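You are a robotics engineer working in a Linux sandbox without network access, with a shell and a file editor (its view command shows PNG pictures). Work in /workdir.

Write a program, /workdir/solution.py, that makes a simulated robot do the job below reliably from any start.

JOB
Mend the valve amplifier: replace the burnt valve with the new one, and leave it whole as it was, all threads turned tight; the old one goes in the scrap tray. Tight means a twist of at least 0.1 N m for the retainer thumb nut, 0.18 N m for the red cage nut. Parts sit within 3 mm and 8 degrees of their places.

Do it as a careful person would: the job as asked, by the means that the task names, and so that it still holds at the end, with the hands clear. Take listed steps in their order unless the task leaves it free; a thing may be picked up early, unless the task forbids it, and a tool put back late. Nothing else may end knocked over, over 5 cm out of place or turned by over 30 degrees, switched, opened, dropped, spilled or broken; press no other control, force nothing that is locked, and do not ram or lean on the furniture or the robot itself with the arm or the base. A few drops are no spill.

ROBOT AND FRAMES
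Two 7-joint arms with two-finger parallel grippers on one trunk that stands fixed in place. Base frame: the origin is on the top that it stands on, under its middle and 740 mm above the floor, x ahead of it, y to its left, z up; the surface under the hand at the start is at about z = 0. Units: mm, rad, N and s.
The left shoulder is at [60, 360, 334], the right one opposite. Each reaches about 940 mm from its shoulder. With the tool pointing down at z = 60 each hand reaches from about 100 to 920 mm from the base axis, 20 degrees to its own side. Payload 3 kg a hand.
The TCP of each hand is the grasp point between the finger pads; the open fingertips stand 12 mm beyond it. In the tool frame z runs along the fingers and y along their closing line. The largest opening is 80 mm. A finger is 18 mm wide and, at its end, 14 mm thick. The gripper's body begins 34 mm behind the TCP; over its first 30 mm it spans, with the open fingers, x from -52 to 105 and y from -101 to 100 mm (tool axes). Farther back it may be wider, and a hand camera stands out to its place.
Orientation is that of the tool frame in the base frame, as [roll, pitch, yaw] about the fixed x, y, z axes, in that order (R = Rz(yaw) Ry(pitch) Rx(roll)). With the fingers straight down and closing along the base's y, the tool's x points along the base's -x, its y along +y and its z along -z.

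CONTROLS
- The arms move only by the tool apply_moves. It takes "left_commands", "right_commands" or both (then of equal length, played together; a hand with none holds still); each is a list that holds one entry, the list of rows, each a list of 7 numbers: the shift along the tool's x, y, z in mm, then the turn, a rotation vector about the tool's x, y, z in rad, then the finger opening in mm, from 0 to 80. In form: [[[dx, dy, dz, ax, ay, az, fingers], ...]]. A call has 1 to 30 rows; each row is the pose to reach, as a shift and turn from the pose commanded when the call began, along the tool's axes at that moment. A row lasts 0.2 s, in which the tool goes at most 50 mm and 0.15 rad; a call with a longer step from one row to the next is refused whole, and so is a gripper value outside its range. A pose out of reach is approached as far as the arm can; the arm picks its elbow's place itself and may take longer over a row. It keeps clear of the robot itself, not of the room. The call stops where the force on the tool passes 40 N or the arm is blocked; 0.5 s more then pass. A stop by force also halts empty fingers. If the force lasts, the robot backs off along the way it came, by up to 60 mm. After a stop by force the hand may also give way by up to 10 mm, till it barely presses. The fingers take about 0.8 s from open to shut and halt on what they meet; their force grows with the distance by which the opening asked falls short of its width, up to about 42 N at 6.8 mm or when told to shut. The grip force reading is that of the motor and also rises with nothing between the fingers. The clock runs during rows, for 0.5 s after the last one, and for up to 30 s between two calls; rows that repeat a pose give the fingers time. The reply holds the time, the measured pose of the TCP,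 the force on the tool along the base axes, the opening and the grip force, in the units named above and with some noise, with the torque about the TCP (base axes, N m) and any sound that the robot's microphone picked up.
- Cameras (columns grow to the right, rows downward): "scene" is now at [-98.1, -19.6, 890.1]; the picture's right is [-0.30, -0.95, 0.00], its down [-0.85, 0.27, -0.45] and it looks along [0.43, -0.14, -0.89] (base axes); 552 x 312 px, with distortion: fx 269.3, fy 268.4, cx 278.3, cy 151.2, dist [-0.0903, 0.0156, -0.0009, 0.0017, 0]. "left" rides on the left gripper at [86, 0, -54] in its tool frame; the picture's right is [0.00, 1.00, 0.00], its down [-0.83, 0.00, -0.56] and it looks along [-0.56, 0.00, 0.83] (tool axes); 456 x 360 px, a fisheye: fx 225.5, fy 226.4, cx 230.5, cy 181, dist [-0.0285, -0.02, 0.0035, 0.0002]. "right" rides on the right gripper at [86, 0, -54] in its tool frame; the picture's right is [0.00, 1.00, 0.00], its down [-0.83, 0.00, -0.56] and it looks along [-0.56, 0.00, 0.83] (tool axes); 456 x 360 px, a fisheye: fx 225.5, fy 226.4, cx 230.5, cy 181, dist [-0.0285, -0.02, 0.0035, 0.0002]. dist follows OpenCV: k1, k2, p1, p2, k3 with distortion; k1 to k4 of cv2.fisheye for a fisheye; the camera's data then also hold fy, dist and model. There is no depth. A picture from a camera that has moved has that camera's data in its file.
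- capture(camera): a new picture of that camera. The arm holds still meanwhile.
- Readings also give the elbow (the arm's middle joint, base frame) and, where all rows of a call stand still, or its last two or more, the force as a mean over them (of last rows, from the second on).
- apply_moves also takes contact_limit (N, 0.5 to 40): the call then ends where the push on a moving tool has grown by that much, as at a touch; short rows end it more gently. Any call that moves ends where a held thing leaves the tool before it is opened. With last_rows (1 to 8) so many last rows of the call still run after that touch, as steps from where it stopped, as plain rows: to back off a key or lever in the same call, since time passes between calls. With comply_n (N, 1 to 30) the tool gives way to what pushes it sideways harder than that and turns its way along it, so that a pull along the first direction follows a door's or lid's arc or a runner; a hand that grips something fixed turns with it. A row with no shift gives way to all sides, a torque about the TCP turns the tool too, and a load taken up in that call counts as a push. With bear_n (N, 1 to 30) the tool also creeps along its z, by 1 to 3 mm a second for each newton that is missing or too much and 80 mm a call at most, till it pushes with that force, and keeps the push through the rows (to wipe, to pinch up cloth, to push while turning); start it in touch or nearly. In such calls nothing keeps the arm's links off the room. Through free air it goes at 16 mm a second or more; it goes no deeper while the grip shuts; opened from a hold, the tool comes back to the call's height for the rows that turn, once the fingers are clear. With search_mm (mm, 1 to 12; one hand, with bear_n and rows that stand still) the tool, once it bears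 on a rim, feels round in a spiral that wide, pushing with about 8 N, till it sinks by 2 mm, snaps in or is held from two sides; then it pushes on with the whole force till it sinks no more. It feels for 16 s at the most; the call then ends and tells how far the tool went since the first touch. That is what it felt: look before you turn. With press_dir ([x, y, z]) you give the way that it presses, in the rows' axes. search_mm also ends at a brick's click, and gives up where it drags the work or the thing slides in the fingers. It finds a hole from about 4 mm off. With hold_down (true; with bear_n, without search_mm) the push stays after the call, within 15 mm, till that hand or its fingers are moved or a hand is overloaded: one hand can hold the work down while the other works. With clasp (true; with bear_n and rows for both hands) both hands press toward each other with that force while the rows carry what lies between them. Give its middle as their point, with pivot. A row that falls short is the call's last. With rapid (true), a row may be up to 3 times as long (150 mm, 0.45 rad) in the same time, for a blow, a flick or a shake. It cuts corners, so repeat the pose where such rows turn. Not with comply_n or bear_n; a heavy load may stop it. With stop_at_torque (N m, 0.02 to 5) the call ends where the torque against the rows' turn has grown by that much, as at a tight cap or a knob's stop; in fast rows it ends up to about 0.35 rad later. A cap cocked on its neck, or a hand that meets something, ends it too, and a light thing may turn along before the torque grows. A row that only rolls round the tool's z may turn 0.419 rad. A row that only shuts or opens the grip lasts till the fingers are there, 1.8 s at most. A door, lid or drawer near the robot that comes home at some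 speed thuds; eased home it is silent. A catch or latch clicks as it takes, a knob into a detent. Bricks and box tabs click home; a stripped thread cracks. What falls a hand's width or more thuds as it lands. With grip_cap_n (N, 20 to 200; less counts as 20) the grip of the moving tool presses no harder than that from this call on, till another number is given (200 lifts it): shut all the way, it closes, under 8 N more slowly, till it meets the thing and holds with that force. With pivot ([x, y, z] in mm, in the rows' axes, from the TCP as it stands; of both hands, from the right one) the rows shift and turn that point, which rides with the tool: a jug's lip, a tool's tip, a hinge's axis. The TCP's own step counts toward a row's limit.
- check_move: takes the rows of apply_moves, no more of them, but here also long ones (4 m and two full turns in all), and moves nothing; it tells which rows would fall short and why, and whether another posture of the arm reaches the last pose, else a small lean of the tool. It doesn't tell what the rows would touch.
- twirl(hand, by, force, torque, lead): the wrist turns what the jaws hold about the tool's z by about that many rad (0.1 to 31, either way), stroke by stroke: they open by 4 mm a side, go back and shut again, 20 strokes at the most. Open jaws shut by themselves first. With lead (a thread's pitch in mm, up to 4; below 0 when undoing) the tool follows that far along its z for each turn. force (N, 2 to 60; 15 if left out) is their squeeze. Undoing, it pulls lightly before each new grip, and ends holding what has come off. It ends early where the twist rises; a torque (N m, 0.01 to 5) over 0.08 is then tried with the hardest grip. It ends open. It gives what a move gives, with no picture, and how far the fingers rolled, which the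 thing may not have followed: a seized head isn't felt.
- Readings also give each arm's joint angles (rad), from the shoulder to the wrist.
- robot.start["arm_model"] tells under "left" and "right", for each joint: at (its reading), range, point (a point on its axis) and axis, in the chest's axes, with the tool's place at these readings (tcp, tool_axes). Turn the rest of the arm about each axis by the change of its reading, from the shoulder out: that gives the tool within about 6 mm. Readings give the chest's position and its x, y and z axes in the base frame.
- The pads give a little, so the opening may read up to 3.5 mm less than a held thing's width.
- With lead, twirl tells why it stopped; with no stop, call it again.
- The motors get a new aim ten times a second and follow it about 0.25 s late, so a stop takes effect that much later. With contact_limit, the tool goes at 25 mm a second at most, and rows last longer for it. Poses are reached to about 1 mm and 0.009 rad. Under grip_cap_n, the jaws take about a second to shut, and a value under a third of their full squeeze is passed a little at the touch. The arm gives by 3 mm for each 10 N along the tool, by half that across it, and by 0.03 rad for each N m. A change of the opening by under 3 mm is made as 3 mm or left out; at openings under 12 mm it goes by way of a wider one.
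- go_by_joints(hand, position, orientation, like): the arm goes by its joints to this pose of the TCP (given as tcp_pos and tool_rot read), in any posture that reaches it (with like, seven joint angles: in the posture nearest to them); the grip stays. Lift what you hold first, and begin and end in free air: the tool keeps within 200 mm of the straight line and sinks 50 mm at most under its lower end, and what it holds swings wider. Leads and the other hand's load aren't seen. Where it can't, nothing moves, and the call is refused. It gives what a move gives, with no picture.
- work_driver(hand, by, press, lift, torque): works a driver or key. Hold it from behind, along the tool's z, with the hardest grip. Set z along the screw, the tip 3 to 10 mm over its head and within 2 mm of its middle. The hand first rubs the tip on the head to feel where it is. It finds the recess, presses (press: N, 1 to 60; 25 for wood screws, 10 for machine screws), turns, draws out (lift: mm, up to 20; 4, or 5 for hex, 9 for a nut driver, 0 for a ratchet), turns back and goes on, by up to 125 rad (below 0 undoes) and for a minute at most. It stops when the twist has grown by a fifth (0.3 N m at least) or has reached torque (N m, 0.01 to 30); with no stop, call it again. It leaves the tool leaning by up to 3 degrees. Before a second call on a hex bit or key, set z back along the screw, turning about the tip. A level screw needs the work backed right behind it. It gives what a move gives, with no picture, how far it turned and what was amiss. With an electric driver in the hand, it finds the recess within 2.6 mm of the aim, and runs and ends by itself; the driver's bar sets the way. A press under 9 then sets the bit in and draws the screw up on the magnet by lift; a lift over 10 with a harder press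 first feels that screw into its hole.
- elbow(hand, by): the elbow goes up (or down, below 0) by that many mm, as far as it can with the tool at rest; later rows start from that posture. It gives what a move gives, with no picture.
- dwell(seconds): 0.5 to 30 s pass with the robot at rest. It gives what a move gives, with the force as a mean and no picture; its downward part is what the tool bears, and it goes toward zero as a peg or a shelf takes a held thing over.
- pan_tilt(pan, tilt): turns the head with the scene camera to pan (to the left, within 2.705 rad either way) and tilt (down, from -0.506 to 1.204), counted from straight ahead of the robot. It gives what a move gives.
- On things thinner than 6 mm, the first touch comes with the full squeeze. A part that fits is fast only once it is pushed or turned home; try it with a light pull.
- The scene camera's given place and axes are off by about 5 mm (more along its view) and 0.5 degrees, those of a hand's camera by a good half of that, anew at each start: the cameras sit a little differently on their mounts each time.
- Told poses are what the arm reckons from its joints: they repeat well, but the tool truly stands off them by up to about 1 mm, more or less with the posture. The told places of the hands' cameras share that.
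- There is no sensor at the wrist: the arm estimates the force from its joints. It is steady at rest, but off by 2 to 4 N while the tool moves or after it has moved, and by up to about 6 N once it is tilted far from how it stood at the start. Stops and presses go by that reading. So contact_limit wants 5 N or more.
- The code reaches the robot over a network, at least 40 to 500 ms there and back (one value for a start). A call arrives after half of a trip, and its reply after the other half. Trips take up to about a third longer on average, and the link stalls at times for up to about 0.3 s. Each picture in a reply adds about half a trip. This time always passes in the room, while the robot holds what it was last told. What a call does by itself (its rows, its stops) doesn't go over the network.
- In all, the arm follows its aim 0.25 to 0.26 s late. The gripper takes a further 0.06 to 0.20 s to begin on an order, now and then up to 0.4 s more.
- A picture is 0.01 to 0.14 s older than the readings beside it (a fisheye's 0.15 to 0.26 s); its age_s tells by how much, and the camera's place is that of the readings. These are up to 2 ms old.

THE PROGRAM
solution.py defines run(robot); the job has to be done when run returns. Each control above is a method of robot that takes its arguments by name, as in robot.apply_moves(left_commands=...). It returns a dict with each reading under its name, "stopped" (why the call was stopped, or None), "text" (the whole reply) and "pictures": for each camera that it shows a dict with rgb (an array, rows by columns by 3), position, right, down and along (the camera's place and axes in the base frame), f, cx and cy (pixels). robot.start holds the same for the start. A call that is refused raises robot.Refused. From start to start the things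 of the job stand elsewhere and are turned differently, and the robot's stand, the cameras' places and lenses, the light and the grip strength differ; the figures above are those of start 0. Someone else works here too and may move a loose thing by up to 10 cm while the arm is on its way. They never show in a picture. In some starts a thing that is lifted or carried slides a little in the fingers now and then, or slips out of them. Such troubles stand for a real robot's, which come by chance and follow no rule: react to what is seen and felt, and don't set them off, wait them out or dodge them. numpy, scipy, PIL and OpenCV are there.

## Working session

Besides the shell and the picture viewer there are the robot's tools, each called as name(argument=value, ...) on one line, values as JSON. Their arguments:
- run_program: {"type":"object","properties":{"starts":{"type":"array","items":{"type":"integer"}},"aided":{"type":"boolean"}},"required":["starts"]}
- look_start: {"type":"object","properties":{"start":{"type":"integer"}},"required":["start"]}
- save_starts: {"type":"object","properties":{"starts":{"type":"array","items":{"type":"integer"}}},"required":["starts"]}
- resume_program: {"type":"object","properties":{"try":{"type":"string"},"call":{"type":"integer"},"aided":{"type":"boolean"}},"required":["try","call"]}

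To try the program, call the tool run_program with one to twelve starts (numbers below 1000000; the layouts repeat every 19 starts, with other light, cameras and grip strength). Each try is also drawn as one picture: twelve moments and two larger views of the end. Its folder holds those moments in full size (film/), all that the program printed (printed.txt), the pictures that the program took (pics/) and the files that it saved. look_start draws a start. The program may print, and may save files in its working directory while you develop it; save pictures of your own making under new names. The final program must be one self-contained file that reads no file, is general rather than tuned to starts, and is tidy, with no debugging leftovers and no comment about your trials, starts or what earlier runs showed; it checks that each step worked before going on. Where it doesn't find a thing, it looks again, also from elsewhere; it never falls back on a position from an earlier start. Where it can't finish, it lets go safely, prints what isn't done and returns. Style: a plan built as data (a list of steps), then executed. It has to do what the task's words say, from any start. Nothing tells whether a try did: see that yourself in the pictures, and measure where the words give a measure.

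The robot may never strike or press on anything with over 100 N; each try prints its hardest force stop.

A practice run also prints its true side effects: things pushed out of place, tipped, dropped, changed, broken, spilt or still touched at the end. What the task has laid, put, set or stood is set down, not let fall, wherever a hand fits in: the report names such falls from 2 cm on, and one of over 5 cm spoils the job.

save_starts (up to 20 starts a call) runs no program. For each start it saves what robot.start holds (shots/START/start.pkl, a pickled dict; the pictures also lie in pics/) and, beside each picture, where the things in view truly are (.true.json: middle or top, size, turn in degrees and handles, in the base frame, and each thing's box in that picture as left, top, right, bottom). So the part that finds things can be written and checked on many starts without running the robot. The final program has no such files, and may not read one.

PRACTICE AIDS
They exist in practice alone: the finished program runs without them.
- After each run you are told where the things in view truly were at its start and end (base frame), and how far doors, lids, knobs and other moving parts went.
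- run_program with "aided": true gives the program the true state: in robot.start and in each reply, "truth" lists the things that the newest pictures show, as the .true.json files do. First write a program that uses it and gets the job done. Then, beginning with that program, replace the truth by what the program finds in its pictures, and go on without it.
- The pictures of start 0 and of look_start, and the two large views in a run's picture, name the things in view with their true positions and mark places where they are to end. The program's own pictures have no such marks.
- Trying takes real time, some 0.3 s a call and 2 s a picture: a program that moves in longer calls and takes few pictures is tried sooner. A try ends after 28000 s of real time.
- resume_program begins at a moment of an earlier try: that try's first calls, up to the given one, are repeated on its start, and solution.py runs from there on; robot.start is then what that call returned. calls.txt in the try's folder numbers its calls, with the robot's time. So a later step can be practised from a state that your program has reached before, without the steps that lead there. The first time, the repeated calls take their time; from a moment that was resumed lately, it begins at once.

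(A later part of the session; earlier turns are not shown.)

```bash
cd /workdir; cat src/c_room.py; cat src/d_things.py
```

```text
# ---------------------------------------------------------------- room for the hand

def solid(x_range, y_range, top):
    """Points on the sides and the top of a block that stands on the table."""
    xs, ys = (np.linspace(*span, 2 + int((span[1] - span[0]) / 8)) for span in (x_range, y_range))
    points = np.stack(np.meshgrid(xs, ys, np.linspace(2, top, 2 + int(top / 12))), -1).reshape(-1, 3)
    return points[np.isin(points[:, 0], x_range) | np.isin(points[:, 1], y_range) | (points[:, 2] == top)]


def columns(points, top, lean=np.zeros(3)):
    """Points on upright or leaning lines that rise from the table at the given places."""
    heights = np.linspace(2, top, 2 + int(top / 15))
    return (points * vec(1, 1, 0) + heights[:, None, None] * (UP + lean)).reshape(-1, 3)


def hand_blocks(opening):
    """The hand in its own axes: x from, x to, |y| from, |y| to, and how far along z each part reaches."""
    half = opening / 2
    return np.array([(-10.5, 10.5, half, half + 14, TIP), (-10.5, 10.5, half, half + 20, -8),
                     (-12, 12, half, half + 26, -15), (-21, 21, 0, 102, -34), (-52, 0, 0, 22, -38),
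                     (72, 115, 0, 16, -45), (0, 72, 0, 16, -58), (-50, 50, 0, 50, -105),
                     (-30, 30, 0, 92, -108), (-70, 70, 0, 70, -200), (-70, 70, 0, 70, -340)])


def plate(x_from, x_to, y_from, y_to, z):
    """Points on a rectangle across the tool's z and on its mirror image."""
    xs, ys = (np.linspace(low, high, 2 + int((high - low) / 30)) for low, high in ((x_from, x_to), (y_from, y_to)))
    return np.array([(x, sign * y, z) for x in xs for y in ys for sign in (1, -1)])


def hand_points(opening):
    return np.vstack([plate(*block) for block in hand_blocks(opening)])


def clearance(position, axes, opening, obstacles):
    """The least gap between the obstacles' points and the hand on its way in along the fingers."""
    x, y, z = ((obstacles - position) @ axes).T
    y, blocks = np.abs(y), hand_blocks(opening)[:, :, None]
    gaps = np.stack([np.maximum(blocks[:, 0] - x, x - blocks[:, 1]),
                     np.maximum(blocks[:, 2] - y, y - blocks[:, 3]), z - blocks[:, 4]])
    return np.linalg.norm(np.maximum(gaps, 0), axis=0).min(initial=50.0)


class Terrain:
    """The heights of what stands on the table, on a grid of centimetres and widened by three of them."""

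    def __init__(self, points):
        heights = np.full((240, 240), 30, np.float32)
        np.maximum.at(heights, self.cells(points), points[:, 2])
        self.heights = cv2.dilate(heights, disc(3))

    @staticmethod
    def cells(points):
        return tuple(np.clip(np.round(points[:, :2] / 10).astype(int) + 120, 0, 239).T)

    def floor(self, shape, position, axes):
        """The least height of the TCP at which a shape that rides with the tool passes well above it all."""
        offsets = shape @ axes.T
        return (self.heights[self.cells(position + offsets)] - offsets[:, 2]).max() + 18


# ---------------------------------------------------------------- the things of the job

# The amplifier's frame: under the post, x toward its back, y to its left.
CHASSIS = np.vstack([solid(*block) for block in (
    ((-43, 130), (-126, 121), 52), ((-57, -43), (-6, 16), 44), ((-57, -43), (49, 71), 44),      # box, knobs
    ((-4, 4), (-4, 4), 174), ((-4, 4), (-38, -30), 152), ((-4, 4), (-100, -92), 152),           # post, studs
    ((-12, 12), (28, 90), 110), ((66, 124), (-88, -27), 104), ((66, 126), (27, 103), 112))])    # cans, coils
FITTED = {"cage": solid((-28, 28), (-113, 113), 162), "retainer": solid((-18, 18), (-106, -24), 138),
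          "burnt valve": solid((-14, 14), (-79, -51), 138), "new valve": solid((-14, 14), (-79, -51), 138)}
SOCKET, SOCKET_GRIP = -65.0, 122.0

# A valve, along its axis from the tips of its pins.
VALVE_MIDDLE, BASE_GRIP, TOP_GRIP = 42.5, 22.0, 69.0
GLASS, BASE, RIB = 28.0, 31.5, 16.2


@dataclass
class Aspect:
    """One of the ways in which a loose thing can lie, as it looks from above."""

    outline: np.ndarray
    height: float           # of the outline over the ground
    middle: float           # the height at which the fingers take it
    span: float             # the yaws up to this one look different
    tipped: bool = False


@dataclass
class Sighting:
    score: float
    position: np.ndarray
    yaw: float
    aspect: Aspect

    @property
    def ground(self):
        return self.position[2] - self.aspect.height


@dataclass(eq=False)
class Part:
    """A piece that comes off the amplifier and goes back. Heights are those of the TCP that holds it."""

    name: str
    seat: float             # its place, to the left of the post
    seated: float           # the height there
    standing: float         # the height when it stands on the table
    top: float              # its top, counted from the TCP
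    size: tuple             # its length and the width that the fingers take
    gap: float              # the opening that passes it
    parking: tuple          # a handy place on the table, in the amplifier's frame, and the hand's yaw there
    aspects: list           # upright first
    least_score: float

    def __post_init__(self):
        self.lying = None   # (its top, the yaw of a hand that takes it) while it is off the amplifier
        self.astray = False     # whether it may be anywhere and lie in any way

    @property
    def fitted(self):
        return not self.lying

    @property
    def height(self):
        return self.standing + self.top

    @property
    def underside(self):
        return plate(-self.size[0] / 2, self.size[0] / 2, 0, self.size[1] / 2, self.standing)

    def cues(self, chart):
        return {}

    def body(self, top, yaw):
        length, width = vec(*self.size) / 2
        return solid((-length, length), (-width, width), top[2]) @ turn(UP * yaw).T + level(top, 0)


class Cover(Part):
    def sightings(self, view, around, reach, yaw, doubt):
        yaws = yaw + np.linspace(-doubt, doubt, 1 + 2 * math.ceil(doubt / rad(2)))
        score, position, yaw = match_outline([view], self.aspects[0].outline, around, reach, yaws, 0.6)
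        return [(position, yaw)] if score > self.least_score else []

    def hand_yaws(self, yaw):
        return [yaw, yaw + math.pi]


@dataclass(eq=False)
class Nut(Part):
    radius: float
    tint: object            # a function that tells how much a colour is like the nut's
    colour: np.ndarray
    pitch: float
    tight: float            # the twist that is asked for
    lowest: float = 0.0     # the height that keeps the turning fingers off what lies below
    sweep: tuple = None     # the hand's yaws that keep them off the post

    THREAD, COLLAR = 6 * TURN, 4.2

    def __post_init__(self):
        super().__post_init__()
        self.undone = 0.0   # how far it has been turned out

    @property
    def on_thread(self):
        return self.seated + self.pitch * np.clip(self.undone, 0, self.THREAD + math.pi) / TURN

    def spots(self, chart):
        """How much of the nut's colour each place has, and how much more than its surroundings."""
        tint = self.tint(chart.rgb)
        core = blur(tint, 0.5 * self.radius / chart.cell)
        return core, core - blur(tint, 1.5 * self.radius / chart.cell)

    def cues(self, chart):
        core, spots = self.spots(chart)
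        return {0: np.clip(np.minimum(2 * spots, core), -0.2, 0.25)}

    def sightings(self, view, around, reach, yaw=0.0, doubt=None):
        chart = Chart(view, around, reach + 2 * self.radius, 0.6 if reach < 40 else 1.2)
        (core, spots), found = self.spots(chart), []
        for guess in peaks(chart, spots, self.radius, 5):
            if apart(guess, around) < reach + self.radius and chart.lookup(core, guess[None])[0] > 0.15:
                side_in_view = self.height * level(guess - view.eye, 0) / (view.eye - guess)[2]
                middle, sound = fit_disc(view, guess + 0.4 * side_in_view, self.radius, self.colour)
                if sound > 0.6:
                    found.append((middle, yaw))
        return sorted(found, key=lambda sighting: apart(sighting[0], around))

    def shows_collar(self, view, rim):
        """Whether a slanted view shows the dark bore above the rim, as it is when the nut lies upside down."""
        patch = placed(circle(0.8), 0, 0, 0)[0]
        shades = view.sample(rim + patch + UP * vec(0, self.COLLAR)[:, None, None]).mean((1, 2)) + 20
        return shades[1] < 0.75 * shades[0]

    def hand_yaws(self, yaw):
        return [yaw + rad(angle) for angle in (0, 30, -30, 60, -60, 90, -90, 180)]


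@dataclass(eq=False)
class Valve:
    name: str
    fitted: bool
    lying: tuple = None     # (its middle, the heading from pins to top) once it is known to lie somewhere

    size, height, least_score = (85, 32), 15.0, 0.7
    aspects = [Aspect(np.vstack([lengthwise(-29, -8, 16, 16), lengthwise(-4, 28, 14.5), lengthwise(-41, -33, 2, 5, 8),
                                 crosswise(14, -30, -4, 28), circle(14.5, 28, span=1.5)]), height, height, TURN)]

    def cues(self, chart):
        """Glinting pins, a dark base with a thin red rib, and a darkish glass."""
        grey, red = np.log(chart.rgb.mean(-1) + 20), redness(blur(chart.rgb, 0.8 / chart.cell))
        glint, round_about = np.maximum(grey - chart.blur(grey, 3), 0), chart.blur(grey, 35)
        rib = cv2.dilate(red - np.maximum(chart.blur(red, 6), 0), disc(19 / chart.cell))
        return {-35: 2 * np.minimum(chart.blur(glint, 4), 0.06),
                -18: 0.5 * np.clip(round_about - chart.blur(grey, 5), -0.3, 0.3) + 1.2 * np.clip(rib - 0.03, 0, 0.12),
                20: 0.6 * np.clip(round_about - chart.blur(grey, 10), -0.3, 0.15)}

    def frame(self):
        """The tips of its pins as it lies, and its axes: along it, across it and down."""
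        middle, angle = self.lying
        axes = lying_axes(angle) @ turn(vec(0, -0.04, 0))
        return middle - VALVE_MIDDLE * axes[:, 0], axes


def lying_axes(yaw):
    return turn(UP * yaw) @ np.diag([1.0, -1.0, -1.0])


@dataclass
class SideGrip:
    """A way to take a lying thing: that far along it, the TCP that far short of its axis."""

    along: float
    side: int               # 1: the camera toward the thing's top
    pitch: float = 0.0      # the fingers slant toward its foot
    lean: float = 0.0       # the hand leans round its axis
    short: float = 0.0
    gap: float = 36.0       # the opening on the way in
    spin: float = 0.0       # a round thing can be taken from any side

    def pose(self, origin, axes):
        axes = axes @ turn(UP * self.spin) @ turn(vec(self.lean, 0, 0))
        return (origin + axes @ vec(self.along, 0, -self.short),
                axes @ turn(vec(0, -self.pitch, 0)) @ np.diag([self.side, self.side, 1]))

    @property
    def diameter(self):
        """That of a valve where it is taken."""
        return GLASS if self.along > VALVE_MIDDLE else BASE

    @property
    def bite(self):
        """The share of that diameter that lies between the ends of the fingers."""
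        above_axis = self.short - TIP * math.cos(self.pitch) - 9 * abs(math.sin(self.pitch))
        return math.sqrt(1 - min(1, max(0, 2 * above_axis / self.diameter)) ** 2)

    @property
    def rights(self):
        """Whether the hand can turn a small thing from this grip by nearly a quarter turn, and still set it down."""
        return self.pitch > rad(20 if self.side == 1 else 45)


def fitting(grips, frame, ground, obstacles, least_gap):
    """Those of the grips that leave the hand room, raised off the ground as needed, the handiest first."""
    obstacles, rated = obstacles[obstacles[:, 2] > ground + 4], []
    obstacles = obstacles[apart(obstacles, frame[0]) < 320]
    for grip in grips:
        position, axes = grip.pose(*frame)
        most, lowest = max(9, grip.short), position[2] + (hand_points(grip.gap) @ axes[2]).min()
        grip.short += max(0, ground + 2.2 - lowest) / math.cos(grip.lean)
        if grip.short <= most:
            gap = clearance(*grip.pose(*frame), grip.gap, obstacles)
            awkward = 6 * abs(grip.lean) + 3 * abs(grip.pitch) + 0.02 * abs(grip.along - grips[0].along)
            if gap >= least_gap:
                rated.append((min(gap, 8) - awkward - 0.3 * grip.short, grip))
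    return [grip for _, grip in sorted(rated, key=lambda pair: -pair[0])]


def valve_grips(valve, obstacles, places, shorts, least_gap):
    grips = [SideGrip(along, side, rad(pitch), rad(lean), short, 36 if along > VALVE_MIDDLE else 40)
             for along, side, pitch, lean, short in itertools.product(
                 places, (1, -1), (0, 15, -15, 30), (0, 8, -8, 15, -15, 22, -22, 30, -30), shorts)]
    return fitting(grips, valve.frame(), valve.lying[0][2] - valve.height, obstacles, least_gap)


def part_grips(part, seen, frame, obstacles):
    """Grips on a part as it is seen to lie; if it is tipped, first those that can right it."""
    spins, leans = ((0,), (0, 10, -10, 20, -20)) if seen.aspect.span else (range(0, 180, 15), (0,))
    grips = [SideGrip(0, side, rad(pitch), rad(lean), 0, part.gap, rad(spin))
             for side, pitch, lean, spin in itertools.product((-1, 1), (0, 25, -25, 12, -12, 38, -38, 50), leans, spins)]
    grips = fitting(grips, frame, seen.ground, obstacles, 2.5)
    return sorted(grips, key=lambda grip: seen.aspect.tipped and not grip.rights)


def ways_out(valve, obstacles):
    """Shifts along the table that bring a hemmed-in valve toward the open, the best first."""
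    pins, axes = valve.frame()
    obstacles = obstacles[(obstacles[:, 2] > pins[2] - 11) & (apart(obstacles, pins) < 320)]
    low, rated = obstacles[obstacles[:, 2] < pins[2] + 15], []

    def valve_gap(shift):
        return off_line(low, pins + shift + 14 * axes[:, 0], pins + shift + 71 * axes[:, 0]).min(initial=50)

    for angle, distance in itertools.product(np.arange(0, TURN, rad(22.5)), (15, 28, 45, 70)):
        shift = distance * heading(valve.lying[1] + angle)
        gaps = [valve_gap(stage) for stage in np.linspace(0, shift, 6)]
        if min(gaps) > min(gaps[0], 20) - 1:
            room = max(clearance(*SideGrip(along, side, 0, rad(lean), 2).pose(pins + shift, axes), 36, obstacles)
                       for along, side, lean in itertools.product((52, 63), (1, -1), (0, 10, -10)))
            rated.append((min(room, 10) + 0.5 * min(gaps[1], 22) + 0.1 * min(gaps[-1], 35) - 0.04 * distance, shift))
    return [shift for _, shift in sorted(rated, key=lambda pair: -pair[0])]


def drags(valve, obstacles):
    """Pinches high up on a valve, each with a shift that the hand has room to draw it by, the best first."""
    pins, axes = valve.frame()
    pinches = valve_grips(valve, obstacles, (23, 50, 64), (0, 10, 14, 17, 19.5, 22.5, 24), 1.5)
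    pinches = sorted((pinch for pinch in pinches if pinch.bite > 0.8), key=lambda pinch: pinch.bite < 0.87)
    obstacles = obstacles[(obstacles[:, 2] > pins[2] - 11) & (apart(obstacles, pins) < 320)]
    for shift, pinch in itertools.product(ways_out(valve, obstacles), pinches):
        if all(clearance(*pinch.pose(pins + stage, axes), pinch.gap, obstacles) > 1
               for stage in np.linspace(shift, shift / 5, 5)):
            yield pinch, shift


def nut_aspects(radius, head, collar, bore=None):
    """A knurled head on a short collar: on end and on its side."""
    end = np.vstack([circle(radius), circle(bore), circle(bore)]) if bore else circle(radius)
    neck = -head / 2 - Nut.COLLAR
    flank = np.vstack([lengthwise(-head / 2, head / 2, radius, radius), lengthwise(neck, -head / 2 - 1, collar),
                       crosswise(radius - 1, head / 2), crosswise(collar - 1, neck),
                       [row for row in crosswise(radius - 1, -head / 2) if abs(row[1]) > collar]])
    return [Aspect(end, head + Nut.COLLAR, head / 2 + Nut.COLLAR, 0), Aspect(flank, radius, radius, TURN, tipped=True)]


def make_parts():
    thumb_nut = dict(seated=153.5, standing=18.0, top=-4.5, size=(18, 17), gap=28, least_score=0.45,
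                     aspects=nut_aspects(9.1, 9.3, 4.5, 2.2), radius=9.1, tint=brassiness,
                     colour=vec(0.5, 0.5, -1), pitch=0.8, tight=0.1, lowest=157.7)
    cage = np.vstack([lengthwise(-110, 110, 27), slots(range(26, 99, 9)), *[crosswise(25, -112, 112)] * 2,
                      *[circle(3.3), slots((17, 107), rad(90))] * 3])
    retainer = np.vstack([lengthwise(-33, 33, 18), crosswise(10, -41, 41), circle(11.6), circle(3, -31), circle(3, 31)])
    parts = [
        Cover("cage", 0, 145.0, 93.0, 16.0, (224, 54), 72, (235, 555, 0), [Aspect(cage, 109, 93, math.pi)], 0.22),
        Cover("retainer", SOCKET, 148.3, 14.3, -11.3, (82, 36), 48, (265, 400, rad(-90)),
              [Aspect(retainer, 3, 8, math.pi)], 0.42),
        Nut("red cage nut", 0, 175.5, 14.8, 2.5, (28, 26.5), 38, (130, 475, rad(-90)),
            nut_aspects(13.45, 13.1, 7), 0.5, radius=13.45, tint=redness, colour=vec(1, -0.5, -0.5),
            pitch=1.0, tight=0.18),
        Nut("outer thumb nut", -96, parking=(145, 400, rad(-90)), **thumb_nut),
        Nut("inner thumb nut", -34, parking=(200, 400, rad(-90)), sweep=(rad(-146), rad(-34)), **thumb_nut)]
    return {part.name: part for part in parts}


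def brassiness(rgb):
    return yellowness(rgb) - 0.3


def red_spots(view):
    """Places in a wide picture that look like the red nut on top of the dark cage."""
    chart = Chart(view, vec(420, 0, 175), 480, 3.0)
    red, grey = redness(chart.rgb), np.log(chart.rgb.mean(-1) + 20)
    spots = blur(red, 2.5) - blur(np.maximum(red, 0), 8) - 0.15 * (chart.blur(grey, 30) - chart.blur(grey, 150))
    return peaks(chart, np.where(chart.seen & (blur(red, 2) > 0.05), spots, -1).astype(np.float32), 40, 3)


def calibrate(pictures, nut, guess):
    """How the camera truly sits on the hand, and where the nut is, from several views of the nut."""
    mount, top = np.zeros(6), guess
    for _ in range(2):
        sighted = []
        for picture in pictures:
            view = View(picture, mount)
            for middle, _ in nut.sightings(view, top, 20)[:1]:
                mm_per_pixel = np.linalg.norm(middle - view.eye) / picture["f"]
                sighted.append((picture, view.project(middle), mm_per_pixel))
        if len(sighted) < 4:
            raise Trouble("the red nut is not seen well enough")

        def misfit(x):
            misses = [(View(picture, x[:6]).project(level(x[6:], top[2])) - pixel) * scale
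                      for picture, pixel, scale in sighted]
            return np.concatenate([x[:3] / 2.5, x[3:6] / 0.006, np.ravel(misses) / 0.15])

        fit = least_squares(misfit, [*mount, *top[:2]], x_scale=[1, 1, 1, 0.003, 0.003, 0.003, 1, 1],
                            loss="soft_l1", f_scale=2.5)
        mount, top = fit.x[:6], level(fit.x[6:], top[2])
    if np.median(np.abs(fit.fun[6:])) > 3:
        raise Trouble("the views of the red nut disagree")
    return mount, top


def find_tray(view, around, reach):
    """The middle of the yellow tray and the points of its rim."""
    chart = Chart(view, level(around, 30), reach + 90, 2.0)
    for points in blobs(chart, chart.seen & (yellowness(blur(chart.rgb, 1)) > 0.38)):
        middle, sides, _ = box = cv2.minAreaRect(points[:, :2].astype(np.float32))
        if 100 < min(sides) < 135 and 120 < max(sides) < 155 and len(points) * 4 > 0.6 * np.prod(sides):
            corners = cv2.boxPoints(box)
            rim = np.linspace(corners, np.roll(corners, 1, 0), 18).reshape(-1, 2)
            return level(middle, 4), columns(np.column_stack([rim, np.zeros(len(rim))]), 31)
    return None


def find_loose(thing, views, around, reach, grounds, shunned):
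    """The best sighting of a thing that lies in any way on any of the grounds, and not below a shunned point."""
    def cues(charts):
        chart, each = charts[0], [thing.cues(chart) for chart in charts]
        bonuses = {along: np.median([layers[along] for layers in each], axis=0) for along in each[0]}
        taken = np.zeros(chart.seen.shape, np.uint8)
        above = shunned[shunned[:, 2] > chart.middle[2] + 12]
        for x, y in np.round((above - chart.middle)[:, :2] / chart.cell + chart.half).astype(int):
            cv2.circle(taken, (int(x), int(y)), math.ceil(7 / chart.cell), 1, -1)
        bonuses[0] = bonuses.get(0, 0) - np.median([~chart.seen for chart in charts], axis=0) - taken
        return bonuses

    found = []
    for aspect, ground in itertools.product(thing.aspects, grounds):
        size = extent(aspect.outline)
        cell = max(0.4, min(0.7, size / 30)) if reach < 40 else max(1.2, size / 40)
        yaws = np.linspace(0, aspect.span, max(1, round(aspect.span * size / cell / 3)), endpoint=False)
        found.append(Sighting(*match_outline(views, aspect.outline, level(around, ground + aspect.height),
                                             reach, yaws, cell, cues), aspect))
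    return max(found, key=lambda seen: seen.score)


def find_mark(view, foot):
    """The heading of the red rib on an upright valve's base, if it is in view. The base's sides tell its middle."""
    facing, heights = angle_of(view.eye - foot), UP * np.arange(17, 31)[:, None, None]
    across, steps, shifts = heading(facing + rad(90)), np.linspace(-20, 20, 161), np.linspace(-3.5, 3.5, 71)
    shade = np.log(view.sample(foot + steps[:, None] * across + heights)[..., 1:].mean(-1) + 20)
    slope = np.abs(np.gradient(np.median(shade, axis=0)))
    sides = sum(np.sqrt(np.interp(shifts + side, steps, slope) + 0.002) for side in (16, -16))
    foot = foot + across * middle_of_peak(shifts, sides, 0.85)
    sines = np.linspace(-0.98, 0.98, 60)
    ring = RIB * np.array([heading(facing + angle) for angle in np.arcsin(sines)])
    red = np.median(redness(view.sample(foot + ring + heights)), axis=0)
    return facing + math.asin(middle_of_peak(sines, red, 0.6)) if red.max() > 0.14 else None


def against_mat(chart):
    """How much brighter and how much warmer than the mat each cell of a chart is."""
    logs = np.log(blur(chart.rgb, 0.7) + 15)
    bright, warm = logs.mean(-1), logs[..., 0] - logs[..., 2]
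    mat = chart.seen & (warm < np.percentile(warm[chart.seen], 45))
    return bright - np.median(bright[mat]), warm - np.median(warm[mat])


def wooden_things(view, around):
    """Points on the blocks and boards that lie round a place. Things may stand on a board."""
    chart = Chart(view, level(around, 20), 170, 1.5)
    _, warm = against_mat(chart)
    wood = cv2.morphologyEx((chart.seen & (warm > 0.2)).astype(np.uint8), cv2.MORPH_OPEN, np.ones((7, 7), np.uint8))
    rim = (wood > cv2.erode(wood, np.ones((3, 3), np.uint8))) & (np.indices(wood.shape).sum(0) % 2 == 0)
    sparse = (np.indices(wood.shape) % 6 == 0).all(0)
    boards = np.zeros_like(wood)
    for contour in cv2.findContours(wood, cv2.RETR_EXTERNAL, cv2.CHAIN_APPROX_SIMPLE)[0]:
        if max(cv2.minAreaRect(contour)[1]) * chart.cell > 130:
            cv2.fillConvexPoly(boards, cv2.convexHull(contour), 1)
    laden = cv2.erode(boards, disc(12)) > 0
    return np.vstack([columns(chart.points[rim | (wood > 0) & sparse], 21), columns(chart.points[laden & sparse], 49)])


def pale_things(view, around):
    """Places on the table where something pale stands, such as a leaflet."""
    chart = Chart(view, level(around, 0), 330, 3.0)
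    bright, warm = against_mat(chart)
    pale = (chart.seen & (bright + 2 * np.minimum(warm, 0.08) > 0.42) & (warm < 0.3)).astype(np.uint8)
    pale = cv2.morphologyEx(pale, cv2.MORPH_OPEN, np.ones((3, 3), np.uint8))
    return chart.points[(pale > 0) & (np.indices(pale.shape) % 4 == 0).all(0)]


def free_room(view, around):
    """A chart of the table, and on it the distance to the nearest place that is not bare mat, lit or shaded."""
    chart = Chart(view, level(around, 0), 260, 2.5)
    bright, warm = against_mat(chart)
    plain = chart.seen & (-1.1 < bright) & (bright < 0.45) & (np.abs(warm) < 0.2)
    return chart, cv2.distanceTransform(plain.astype(np.uint8), cv2.DIST_L2, 3) * chart.cell
```

```bash
cd /workdir; cat src/e_bench.py
```

```text
# ---------------------------------------------------------------- looking and getting about

class Bench:
    """What is known of the bench, and the ways to look at it and to move over it."""

    RIGHT_REST = (vec(300, -600, 400), pointing_down(0), [0.45, -1.2, -0.8, 2.47, -0.74, 1.69, -0.03])
    ELSEWHERE = [vec(0, 0, 0), vec(0, 130, 0), vec(0, -130, 0), vec(-110, 0, 0), vec(110, 0, 0)]
    GROUNDS = np.arange(0, 170, 7.5)        # the heights at which a fallen thing may have come to rest

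    def __init__(self, robot):
        self.robot = robot
        self.left, self.right = Hand(robot, "left"), Hand(robot, "right")
        self.parts = make_parts()
        self.burnt, self.new = Valve("burnt valve", fitted=True), Valve("new valve", fitted=False)
        self.mount = np.zeros(6)
        self.post, self.yaw = None, 0.0
        self.tray, self.tray_rim = None, np.zeros((0, 3))
        self.leaflets = np.zeros((0, 3))
        self.table, self.room = None, None
        self.load = None            # the part or valve that is being carried
        self.side_grip = None       # how the left hand holds a valve, unless from the top
        self.close_views = []
        self.mishaps = 0

    def at(self, back, left, z=0.0):
        return self.post + turn(UP * self.yaw) @ vec(back, left, z)

    def amplifier(self):
        things = self.parts["cage"], self.parts["retainer"], self.burnt, self.new
        body = np.vstack([CHASSIS, *(FITTED[thing.name] for thing in things if thing.fitted)])
        return body @ turn(UP * self.yaw).T + self.post

    def obstacles(self, but=None):
        known = [self.leaflets, self.tray_rim] + ([] if self.post is None else [self.amplifier()])
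        return np.vstack(known + [part.body(*part.lying) for part in self.parts.values()
                                  if part.lying and part is not but])

    def shape(self):
        """The left hand and its load, as points in the tool's axes."""
        if isinstance(self.load, Part):
            load = [self.load.underside]
        elif self.load:
            load = [plate(-60, 60, 0, 0, 45) if self.side_grip else plate(0, 0, 0, 0, TOP_GRIP)]
        else:
            load = []
        return np.vstack([hand_points(self.left.opening), *load])

    def floor(self):
        return functools.partial(Terrain(self.obstacles()).floor, self.shape())

    def roomy(self, position, axes):
        """Whether a pose suits the arm, and keeps the hand off the other arm and out of the room behind the leaflet."""
        points, wrist = position + self.shape() @ axes.T, position - 280 * axes[:, 2]
        return (Hand.FOLDED - 10 < np.linalg.norm(wrist - SHOULDERS["left"]) < 805
                and apart(points[points[:, 2] < 420], SHOULDERS["right"]).min(initial=100) > 50
                and (self.post is None or ((points - self.post) @ heading(self.yaw)).max() < 400))

    def routes(self, position, axes):
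        """Ways to a pose over all that is in the way, the best first: round tall things if that stays lower."""
        floor = self.floor()
        routes = {bow: self.left.route(position, axes, floor, bow) for bow in (0, 0.12, -0.12, 0.24, -0.24)}
        cost = {bow: np.mean([point[2] for point, _ in route]) + 120 * abs(bow) for bow, route in routes.items()}
        return [routes[bow] for bow in sorted(cost, key=cost.get)]

    def way_to(self, position, axes):
        """The best route that the arm can follow, if there is one."""
        routes = self.routes(position, axes)[:3] if self.roomy(position, axes) else []
        return next(filter(self.left.reaches, routes), None)

    def move(self, position, axes):
        routes = self.routes(position, axes)
        self.left.follow(next(filter(self.left.reaches, routes), routes[0]))

    def move_to_first(self, poses):
        """Go to the first of the poses that the arm can get to. Returns it, or None."""
        for pose in itertools.islice(poses, 24):
            route = self.way_to(*pose)
            if route:
                with contextlib.suppress(OutOfReach):
                    self.left.follow(route)
                    return pose
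        return None

    def view(self):
        return View(self.left.picture(), self.mount)

    def overlook(self, point, height, yaw=None, slant=0.0):
        """A view from above a point, or at a slant, the hand turned and raised as the room and its reach ask.
        After each mishap it prefers another side."""
        if yaw is None:
            far = apart(point, SHOULDERS["left"]) > 560
            yaw = self.left.bearing(point) - (rad(170) if far else 0)
        floor, poses = self.floor(), []
        for lift, swing in itertools.product((0, 60, 130, 220), np.roll((0, -45, 45, -90, 90, 180), -self.mishaps)):
            axes = pointing_down(yaw + rad(swing), rad(15) - 0.4 * slant)
            aside = math.tan(slant) * (height + lift - point[2]) * heading(yaw + rad(swing))
            position = level(point - aside, height + lift) - axes @ CAMERA
            if (self.left.can_turn_to(yaw + rad(swing), position) and position[2] > floor(position, axes)
                    and self.roomy(position, axes)):
                poses.append((position, axes))
        self.move_to_first(poses)
        return self.view()

    def search(self, name, around, height, finder):
        """What the finder makes of the first view, from above a place or from beside it, that shows the thing."""
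        for offset in self.ELSEWHERE:
            found = finder(self.overlook(around + offset, height), around + offset / 2)
            if found:
                return found
        raise Trouble(f"the {name} is not found")

    def note_leaflets(self, view, around):
        """Whatever is pale behind the amplifier counts as a tall card that leans back."""
        feet = pale_things(view, around)
        behind = (feet - self.post) @ heading(self.yaw)
        feet = feet[(behind > 148) & (behind < 270)]
        self.leaflets = np.vstack([self.leaflets, columns(feet, 265, 0.33 * heading(self.yaw))])

    def likely_amplifiers(self):
        yield from red_spots(View(self.robot.start["pictures"]["scene"]))
        self.left.travel(vec(330, 560, 420), pointing_down(0), 400)
        for pan in (0.0, 0.5, -0.5):
            self.robot.pan_tilt(pan=pan, tilt=1.05)
            yield from red_spots(View(self.robot.capture(camera="scene")["pictures"]["scene"]))

    def sight_closed_amplifier(self, view, around, reach):
        """The red nut's top and the amplifier's yaw, if the view shows the nut on the cage."""
        nut, cage = self.parts["red cage nut"], self.parts["cage"]
        for top, _ in nut.sightings(view, level(around, nut.seated + nut.top), reach):
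            for _, yaw in cage.sightings(view, level(top, cage.seated + cage.top), 6, rad(-90), rad(80)):
                return top, yaw + rad(90)
        return None

    def find_amplifier(self):
        self.right.travel(*self.RIGHT_REST[:2])
        self.right.swing_to(*self.RIGHT_REST)
        for guess in self.likely_amplifiers():
            first = self.overlook(guess, 410, 0.0)
            found = self.sight_closed_amplifier(first, guess, 60)
            if found:
                break
        else:
            raise Trouble("the amplifier is not found")
        top, self.yaw = found
        self.post = level(top, 0)
        low, high = self.left.yaw_range(top)
        pictures = [first.picture]
        for share, height, overhead in ((0.95, 300, True), (0.75, 215, False), (0.55, 300, True),
                                        (0.35, 400, True), (0.2, 215, False), (0.1, 300, True)):
            axes = pointing_down(low + share * (high - low), rad(15) * overhead)
            if self.move_to_first([(level(top, height) - axes @ CAMERA * overhead, axes)]):
                pictures.append(self.left.picture())
        self.mount, top = calibrate(pictures, self.parts["red cage nut"], top)
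        self.post = level(top, 0)
        found = self.sight_closed_amplifier(View(first.picture, self.mount), top, 10)
        if not found:
            raise Trouble("the cage is not seen well enough")
        self.yaw = found[1]

    def look_round(self):
        """Find the leaflet, the free room on the table and the scrap tray."""
        for side in (self.at(110, -250), self.at(140, 370)):
            view = self.overlook(side, 460)
            self.note_leaflets(view, side)
        self.table, self.room = free_room(view, self.at(150, 460))
        self.tray = self.at(30, 260)
        self.locate_tray()

    def free_spots(self, handy, size, part=None):
        """Free places on the table near a handy one for a thing of that size, with its yaw, the best first."""
        others, choices = self.obstacles(but=part), []
        tall = others[others[:, 2] > 230]       # these would be in the forearm's way
        for quarters, *shift in itertools.product((0, 1, 2), *[range(-90, 91, 15)] * 2):
            spot, yaw = self.at(*np.add(handy[:2], shift)), self.yaw + handy[2] + rad(90) * quarters
            spine = spot + np.linspace(-0.5, 0.5, 9)[:, None] * (size[0] - size[1]) * heading(yaw)
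            gap = min(self.table.lookup(self.room, spine).min(), off_line(others, spine[0], spine[-1]).min())
            if gap > size[1] / 2 + 8:
                room = min(gap - size[1] / 2, 25) + 2 * apart(tall, spot).min(initial=168)
                choices.append((room - 0.2 * np.hypot(*shift) - 8 * quarters, spot, yaw))
        return [choice[1:] for choice in sorted(choices, key=lambda choice: -choice[0])]

    def locate_tray(self):
        found = find_tray(self.overlook(self.tray, 380), self.tray, 100)
        self.tray, self.tray_rim = found or self.search(
            "scrap tray", self.tray, 500, lambda view, around: find_tray(view, around, 300))

    def centre_on(self, nut):
        """Look at a nut on its thread and set the amplifier's place by it. Returns the nut's top."""
        top = self.at(0, nut.seat, nut.on_thread + nut.top)
        barely_on = nut.undone > 4 * TURN
        for aside, height in zip(self.ELSEWHERE[:3], (140, 200, 200)):
            view = self.overlook(top + aside / 2, top[2] + height, self.yaw - rad(45))
            for seen, _ in nut.sightings(view, top, 25)[:1]:
                if apart(seen, top) < (5 if barely_on else 25):
                    self.post = self.post + level(seen - top, 0)
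                    return seen
        if barely_on:
            nut.lying, nut.astray = (top, self.yaw), True
        raise Trouble(f"the {nut.name} is not seen on its thread")

    def square_up(self):
        """Set the amplifier's place and yaw by the two thumb nuts."""
        outer, inner = self.parts["outer thumb nut"], self.parts["inner thumb nut"]
        middle = self.at(0, SOCKET, outer.seated + outer.top)

        def both(view, around):
            tops = [top for top, _ in outer.sightings(view, around, 110)]
            for pair in itertools.permutations(tops, 2):
                if (abs(apart(*pair) - (inner.seat - outer.seat)) < 3
                        and abs(wrap(angle_of(pair[1] - pair[0]) - rad(90) - self.yaw)) < rad(20)):
                    return [fit_disc(view, top, outer.radius, outer.colour)[0] for top in pair]
            return None

        first, second = self.search("pair of thumb nuts", middle, 315, both)
        self.yaw = angle_of(second - first) - rad(90)
        self.post = level(first + second, 0) / 2 - SOCKET * heading(self.yaw + rad(90))

    def twins(self, thing):
        """Where the things are that could be taken for this one."""
        if isinstance(thing, Valve):
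            return [other.lying[0] for other in (self.burnt, self.new) if other is not thing and other.lying]
        return [other.lying[0] if other.lying else self.at(0, other.seat, other.seated + other.top)
                for other in self.parts.values() if other is not thing and other.size == thing.size]

    def sight(self, part, view, reach, doubt):
        """A standing part's place in a view, near where it was."""
        found = part.sightings(view, part.lying[0], reach, part.lying[1], doubt)
        return [sighting for sighting in found if all(apart(sighting[0], twin) > 10 for twin in self.twins(part))]

    def glance_at(self, part, reach):
        top, yaw = part.lying
        return self.sight(part, self.overlook(top, top[2] + 110 + 0.6 * part.size[0], yaw), reach, rad(8))

    def views_round(self, point, height, base):
        return [self.overlook(point + base * vec(*offset, 0), height) for offset in ((-0.5, 1), (-0.5, -1), (0, 0))]

    def shunned(self, thing, mistaken=()):
        """Points below which a loose thing cannot be."""
        spread = solid(*[(-0.35 * thing.size[0], 0.35 * thing.size[0])] * 2, 0)
        return np.vstack([self.leaflets, self.amplifier(),
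                          *(place + spread + UP * 35 for place in [*self.twins(thing), *mistaken])])

    def examine(self, thing, place, ground):
        """How a loose thing lies, from close above a place and a ground that it is thought to be on."""
        self.close_views = self.views_round(place, ground + thing.height + 115 + thing.size[0], 20 + thing.size[0] / 4)
        grounds = [0] if ground < 9 and apart(place, self.tray) > 70 else ground + np.arange(-8, 9, 2)
        for reach in (40, 4):
            seen = find_loose(thing, self.close_views, place, reach, grounds, self.shunned(thing))
            place = seen.position
        return seen if seen.score > thing.least_score else None

    def upside_down(self, nut, top):
        for side in (0, 90, -90):
            view = self.overlook(top, top[2] + 110, self.left.yaw + rad(side), slant=rad(40))
            for rim, _ in nut.sightings(view, top, 8)[:1]:
                return nut.shows_collar(view, rim)
        return False

    def seek(self, thing, places, grounds):
        """Find a loose thing: where it was last, or else by wide views over the places and a close look at each guess."""
        seen = thing.lying and self.examine(thing, thing.lying[0], thing.lying[0][2] - thing.height)
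        if seen:
            return seen
        for place in places:
            views, mistaken = self.views_round(place, 300 + thing.size[0], 50), []
            for _ in range(2):
                guess = find_loose(thing, views, place, 160, grounds, self.shunned(thing, mistaken))
                if guess.score < thing.least_score - 0.15:
                    break
                seen = self.examine(thing, guess.position, guess.ground)
                if seen:
                    return seen
                mistaken.append(guess.position)
        raise Trouble(f"the {thing.name} is not found")

    def round_about(self, thing):
        """Places to look for a thing that has strayed."""
        last = thing.lying[0]
        places = [self.at(40, -60), self.at(80, 200), self.at(180, 440), self.at(-110, 0), self.at(20, -230)]
        return [last] + sorted(places, key=lambda place: apart(place, last))

    def locate_valve(self, valve):
        """Find a loose valve. Returns the points of all that stands near it."""
        if valve.lying:
            seen = self.seek(valve, self.round_about(valve), self.GROUNDS)
        else:
            places = [(20, -170), (-100, -60), (60, -330), (0, 230), (200, 420)]
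            seen = self.seek(valve, [self.at(*place) for place in places], [0])
        valve.lying = seen.position, seen.yaw
        return np.vstack([self.obstacles(), wooden_things(self.close_views[-1], seen.position)])
```

```bash
cd /workdir; sed -n 1,290p src/f_job.py
```

```text
# ---------------------------------------------------------------- the work

class Job(Bench):
    """The steps. Each one can be begun again after a mishap, from the state that things are then in."""

    SOCKET_YAW = rad(-52)           # the hand's yaw at the socket, between the studs and clear of the post
    MEETING = vec(450, 0, 400)      # the tips of a valve's pins while it changes hands
    UPRIGHT = np.array([UP, (-1, 0, 0), (0, -1, 0)]).T
    HOLDER_AXES = np.array([-UP, (-1, 0, 0), (0, 1, 0)]).T
    HOLDER_JOINTS = [0.63, -0.26, -0.14, 2.61, 1.92, 1.2, -2.43]
    GIVER_JOINTS = {1: [0.24, -0.44, -0.05, 2.7, 1.68, 1.4, 0.86], -1: [0.31, -0.44, -0.12, 2.7, 1.67, 1.38, -2.28]}
    ABOVE_MEETING = (MEETING + vec(0, 150, 130), pointing_down(math.pi), [0.5, -0.3, 0, 2.0, 0, 1.45, -2.6])

    # ---- taking and setting down

    def close_on(self, thing, position, width, squeeze=HARDEST):
        """From a pose just short of a thing, go in carefully and grip it."""
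        hand = self.left
        hand.settle(hand.aim, hand.aim_axes)
        if hand.feel(position, step=3.5) and np.linalg.norm(hand.pos - position) > 2.5:
            hand.go(position, step=2.5, contact_limit=6)
            if np.linalg.norm(hand.pos - position) > 2.5:
                raise Trouble(f"the fingers meet something on their way to the {thing.name}")
        if not hand.grip(width, squeeze):
            raise Trouble(f"the {thing.name} is not between the fingers")

    def lift(self, thing, height):
        self.load = thing
        self.left.go(self.left.aim + UP * height, step=5)

    def release(self, gap, retreat):
        self.left.resync()
        self.left.fingers(gap)
        self.load = None
        self.left.back_off(retreat, step=12)

    def reach_test(self, frame):
        """A test whether the wrist and the arm allow a grip. It asks the robot once for grips that are alike."""
        known = {}

        def test(grip):
            position, axes = grip.pose(*frame)
            kind = grip.side, grip.pitch, grip.lean, grip.spin, grip.diameter
            if kind not in known:
                known[kind] = (self.left.can_turn_to(swing_and_yaw(axes)[1], position)
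                               and self.way_to(position, axes) is not None)
            return known[kind]

        return test

    def approach(self, frame, grip):
        """Go to the pose just short of a grip. Returns the grip's place."""
        position, axes = grip.pose(*frame)
        self.left.opening = grip.gap
        self.move(position - (36 - grip.short) * axes[:, 2], axes)
        return position

    def handiest_yaw(self, part):
        """The first of the hand's yaws that leaves it room at a standing part, if any does."""
        (top, yaw), obstacles = part.lying, self.obstacles(but=part)
        room = {way: min(10, clearance(top - UP * part.top, pointing_down(way), part.gap, obstacles))
                for way in part.hand_yaws(yaw) if self.left.can_turn_to(way, top)}
        return max(room, key=room.get) if max(room.values()) > 3 else None

    def parking_poses(self, part, tilt):
        """Poses just over free places of the table at which the open hand has room."""
        obstacles, spots = self.obstacles(but=part), self.free_spots(part.parking, part.size, part)
        for least, (spot, yaw) in itertools.product((12, 4), spots):
            position, axes = level(spot, part.standing), pointing_down(yaw, tilt)
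            if (self.left.can_turn_to(yaw, spot) and self.roomy(position, axes)
                    and clearance(position, axes, part.gap, obstacles) > least):
                yield position + UP * 25, axes

    def park(self, part, tilt=0.0):
        """Stand the part in the hand on the table."""
        hand, leeway = self.left, 8 if part.astray else 0
        for _ in range(3):
            if not self.move_to_first(self.parking_poses(part, tilt)):
                break
            spot = level(hand.aim, part.standing)
            hand.feel(spot - UP * (1.5 + leeway))
            if hand.pos[2] < part.standing + 12 + leeway:
                part.lying = level(spot, part.height), hand.yaw
                self.release(part.gap, part.top + 25 + leeway)
                return
            self.room[apart(self.table.points, spot) < 40] = 0
        raise Trouble(f"there is no free place for the {part.name}")

    def retrieve(self, part):
        """Find a part that has strayed. Unless it sits in its place or stands in the open, set it down anew."""
        seen = self.seek(part, self.round_about(part), self.GROUNDS)
        yaw = part.lying[1]
        if isinstance(part, Cover):
            yaw += wrap(2 * (seen.yaw - yaw)) / 2
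        elif not seen.aspect.tipped and self.upside_down(part, seen.position):
            seen.aspect = replace(seen.aspect, middle=seen.aspect.middle - part.COLLAR, tipped=True)
        part.lying = level(seen.position, seen.ground + part.height), yaw
        if not seen.aspect.tipped:
            if apart(seen.position, self.at(0, part.seat)) < 4 and -4 < seen.ground + part.standing - part.seated < 10:
                part.lying, part.astray = None, False
                return
            if seen.ground < 2 and self.handiest_yaw(part) is not None:
                part.astray = False
                return
        frame = level(seen.position, seen.ground + seen.aspect.middle), lying_axes(seen.yaw)
        grip = next(filter(self.reach_test(frame), part_grips(part, seen, frame, self.obstacles(but=part))), None)
        if not grip:
            raise Trouble(f"there is no room for the fingers at the {part.name}")
        self.close_on(part, self.approach(frame, grip), part.size[1])
        self.lift(part, 30)
        tilt = grip.side * (seen.aspect.tipped * grip.rights * rad(90) - grip.pitch)
        self.park(part, np.clip(tilt, rad(-25), rad(50)))

    def locate(self, part):
        """Make sure where a part that is off the amplifier stands."""
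        for _ in range(8):
            if not part.lying:
                return
            if part.astray:
                self.retrieve(part)
                continue
            found = self.glance_at(part, 15)
            part.lying = found[0] if found else part.lying
            if found and self.handiest_yaw(part) is not None:
                return
            part.astray = True
        raise Trouble(f"the {part.name} does not come to stand in the open")

    def take(self, part):
        """Pick a part up from the table, after a last look that it is still there."""
        top = part.lying[0]
        self.left.opening = part.gap
        self.move(top + UP * 20, pointing_down(self.handiest_yaw(part)))
        if not any(apart(seen, top) < 10 for seen, _ in self.sight(part, self.view(), 12, rad(4))):
            raise Trouble(f"the {part.name} is no longer where it stood")
        self.close_on(part, top - UP * part.top, part.size[1])
        self.lift(part, 25)

    def lower_onto(self, goal, axes, press):
        """Lower the load onto a post or into a socket. Returns whether it had to feel for the way."""
        hand = self.left
        self.move(level(goal, max(goal[2] + 22, self.floor()(goal, axes))), axes)
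        hand.settle(level(goal, hand.aim[2]), axes)
        if not hand.feel(goal + UP * 20, step=5):
            hand.settle(goal + UP * 20, axes)
        hand.feel(goal - UP * 1.5)
        if hand.pos[2] < goal[2] + 2.5:
            return False
        hand.play([[0] * 7] * 3, bear_n=press, search_mm=4)
        return True

    def is_down(self, goal):
        """Whether the load has gone into its place. It may have slid down a little in the fingers."""
        felt_it_sink = "sank" in (self.left.reply["stopped"] or "")
        return self.left.pos[2] < goal[2] + (12.5 if felt_it_sink else 10)

    # ---- cage and retainer

    def lift_off(self, name):
        cover = self.parts[name]
        if not cover.lying:
            self.left.opening = cover.gap
            self.move(self.at(0, cover.seat, 195), pointing_down(self.yaw - rad(90)))
            self.close_on(cover, self.at(0, cover.seat, cover.seated), cover.size[1])
            self.lift(cover, 40)
            self.park(cover)
        self.locate(cover)
        if not cover.lying:
            raise Trouble(f"the {name} is back on the amplifier")

    def put_back(self, name):
        cover = self.parts[name]
        self.locate(cover)
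        if cover.lying:
            goal, yaw = self.at(0, cover.seat, cover.seated), self.yaw - rad(90)
            self.take(cover)
            self.lower_onto(goal, pointing_down(yaw), 7)
            if not self.is_down(goal):
                raise Trouble(f"the {name} does not go down into its place")
            cover.lying = goal + UP * cover.top, yaw
            self.release(cover.gap, 50)
            cover.astray = not self.glance_at(cover, 3)
            if cover.astray:
                raise Trouble(f"the {name} is not seen in its place")
            cover.lying = None

    # ---- nuts

    def sweep(self, nut):
        low, high = self.left.yaw_range(self.at(0, nut.seat))
        return (max(low, self.yaw + nut.sweep[0]), min(high, self.yaw + nut.sweep[1])) if nut.sweep else (low, high)

    def grip_on_thread(self, nut, yaw, squeeze):
        top = self.centre_on(nut)
        self.left.opening = nut.gap
        self.move(top + UP * 22, pointing_down(yaw))
        self.close_on(nut, level(top, max(nut.lowest, nut.on_thread)), nut.size[1], squeeze)

    def turn_nut(self, nut, start, end, squeeze):
        hand = self.left
        hand.wind_back(start, nut.gap, max(nut.lowest, nut.on_thread))
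        if not hand.grip(nut.size[1], squeeze):
            raise Trouble(f"the {nut.name} is not between the fingers")
        hand.roll_to(end)
        nut.undone += end - start

    def comes_up(self):
        """Pull lightly on the nut in the fingers. If its thread holds it, ease off again."""
        hand = self.left
        start, goal = hand.aim, hand.pos + UP * 3.5
        hand.go(start + UP * 3.5)
        if hand.pos[2] > goal[2] - 1.3 and not hand.feel(start + UP * 12):
            return True
        hand.go(start)
        return False

    def undo(self, name):
        nut = self.parts[name]
        if not nut.lying:
            low, high = self.sweep(nut)
            self.grip_on_thread(nut, low, HARDEST)
            while not (nut.undone > 4.5 * TURN and self.comes_up()):
                if nut.undone > 10 * TURN:
                    nut.undone = 0.0
                    raise Trouble(f"the {name} does not come off")
                self.turn_nut(nut, low, high, HARDEST)
            nut.undone = min(nut.undone, nut.THREAD)
            self.lift(nut, 10)
            self.park(nut)
        self.locate(nut)
        if not nut.lying:
            raise Trouble(f"the {name} is back on its thread")

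    def start_thread(self, nut):
        hand, (_, high) = self.left, self.sweep(nut)
        self.take(nut)
        goal = self.at(0, nut.seat, nut.on_thread)
        felt_about = self.lower_onto(goal, pointing_down(high), 6)
        taken = hand.pos[2] > goal[2] - 2.5
        if taken and not (felt_about and hand.pos[2] < goal[2] + 2):
            hand.go(hand.pos - UP * 1.5)
            hand.roll_to(high - rad(110))
            taken = not self.comes_up()
            nut.undone -= taken * rad(110)
        if not taken:
            nut.astray = True
            raise Trouble(f"the {nut.name} does not take its thread")
        nut.lying = None
        self.release(nut.gap, 25)

    def tighten(self, nut):
        """Turn a nut on by short strokes till the twist is well over the one asked for.
        If the fingers slip before that, a smaller margin has to do."""
        hand, slips = self.left, 0
        for _ in range(22):
            hand.wind_back(self.yaw - rad(45), nut.gap, max(nut.lowest, nut.on_thread))
            tight, seated = hand.twirl(1.4, nut.tight * (1.4 if slips < 2 else 1.1), nut.pitch)
            nut.undone = max(0, nut.undone - 1.4)
            slips += seated
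            if tight:
                return
        raise Trouble(f"the {nut.name} does not come tight")

    def do_up(self, name):
        nut = self.parts[name]
        self.locate(nut)
        if nut.lying:
            self.start_thread(nut)
        low, high = self.sweep(nut)
        self.grip_on_thread(nut, high, 20)
        while nut.undone > 0.85 * TURN:
            self.turn_nut(nut, high, max(low, high - nut.undone + 0.8 * TURN), 20)
        self.tighten(nut)
        nut.undone = 0.0
        self.left.back_off(30)

    # ---- valves

    def draw_out(self, valve, obstacles):
        """Pinch a hemmed-in valve high up and draw it along the table into the open."""
        hand, (pins, axes) = self.left, valve.frame()
        reached = functools.lru_cache(None)(lambda *shift: self.reach_test((pins + shift, axes)))
        for pinch, shift in drags(valve, obstacles):
            if reached(0, 0, 0)(pinch) and reached(*shift)(pinch):
                break
        else:
            raise Trouble(f"there is no room for the fingers at the {valve.name}")
        position = self.approach(valve.frame(), pinch)
```

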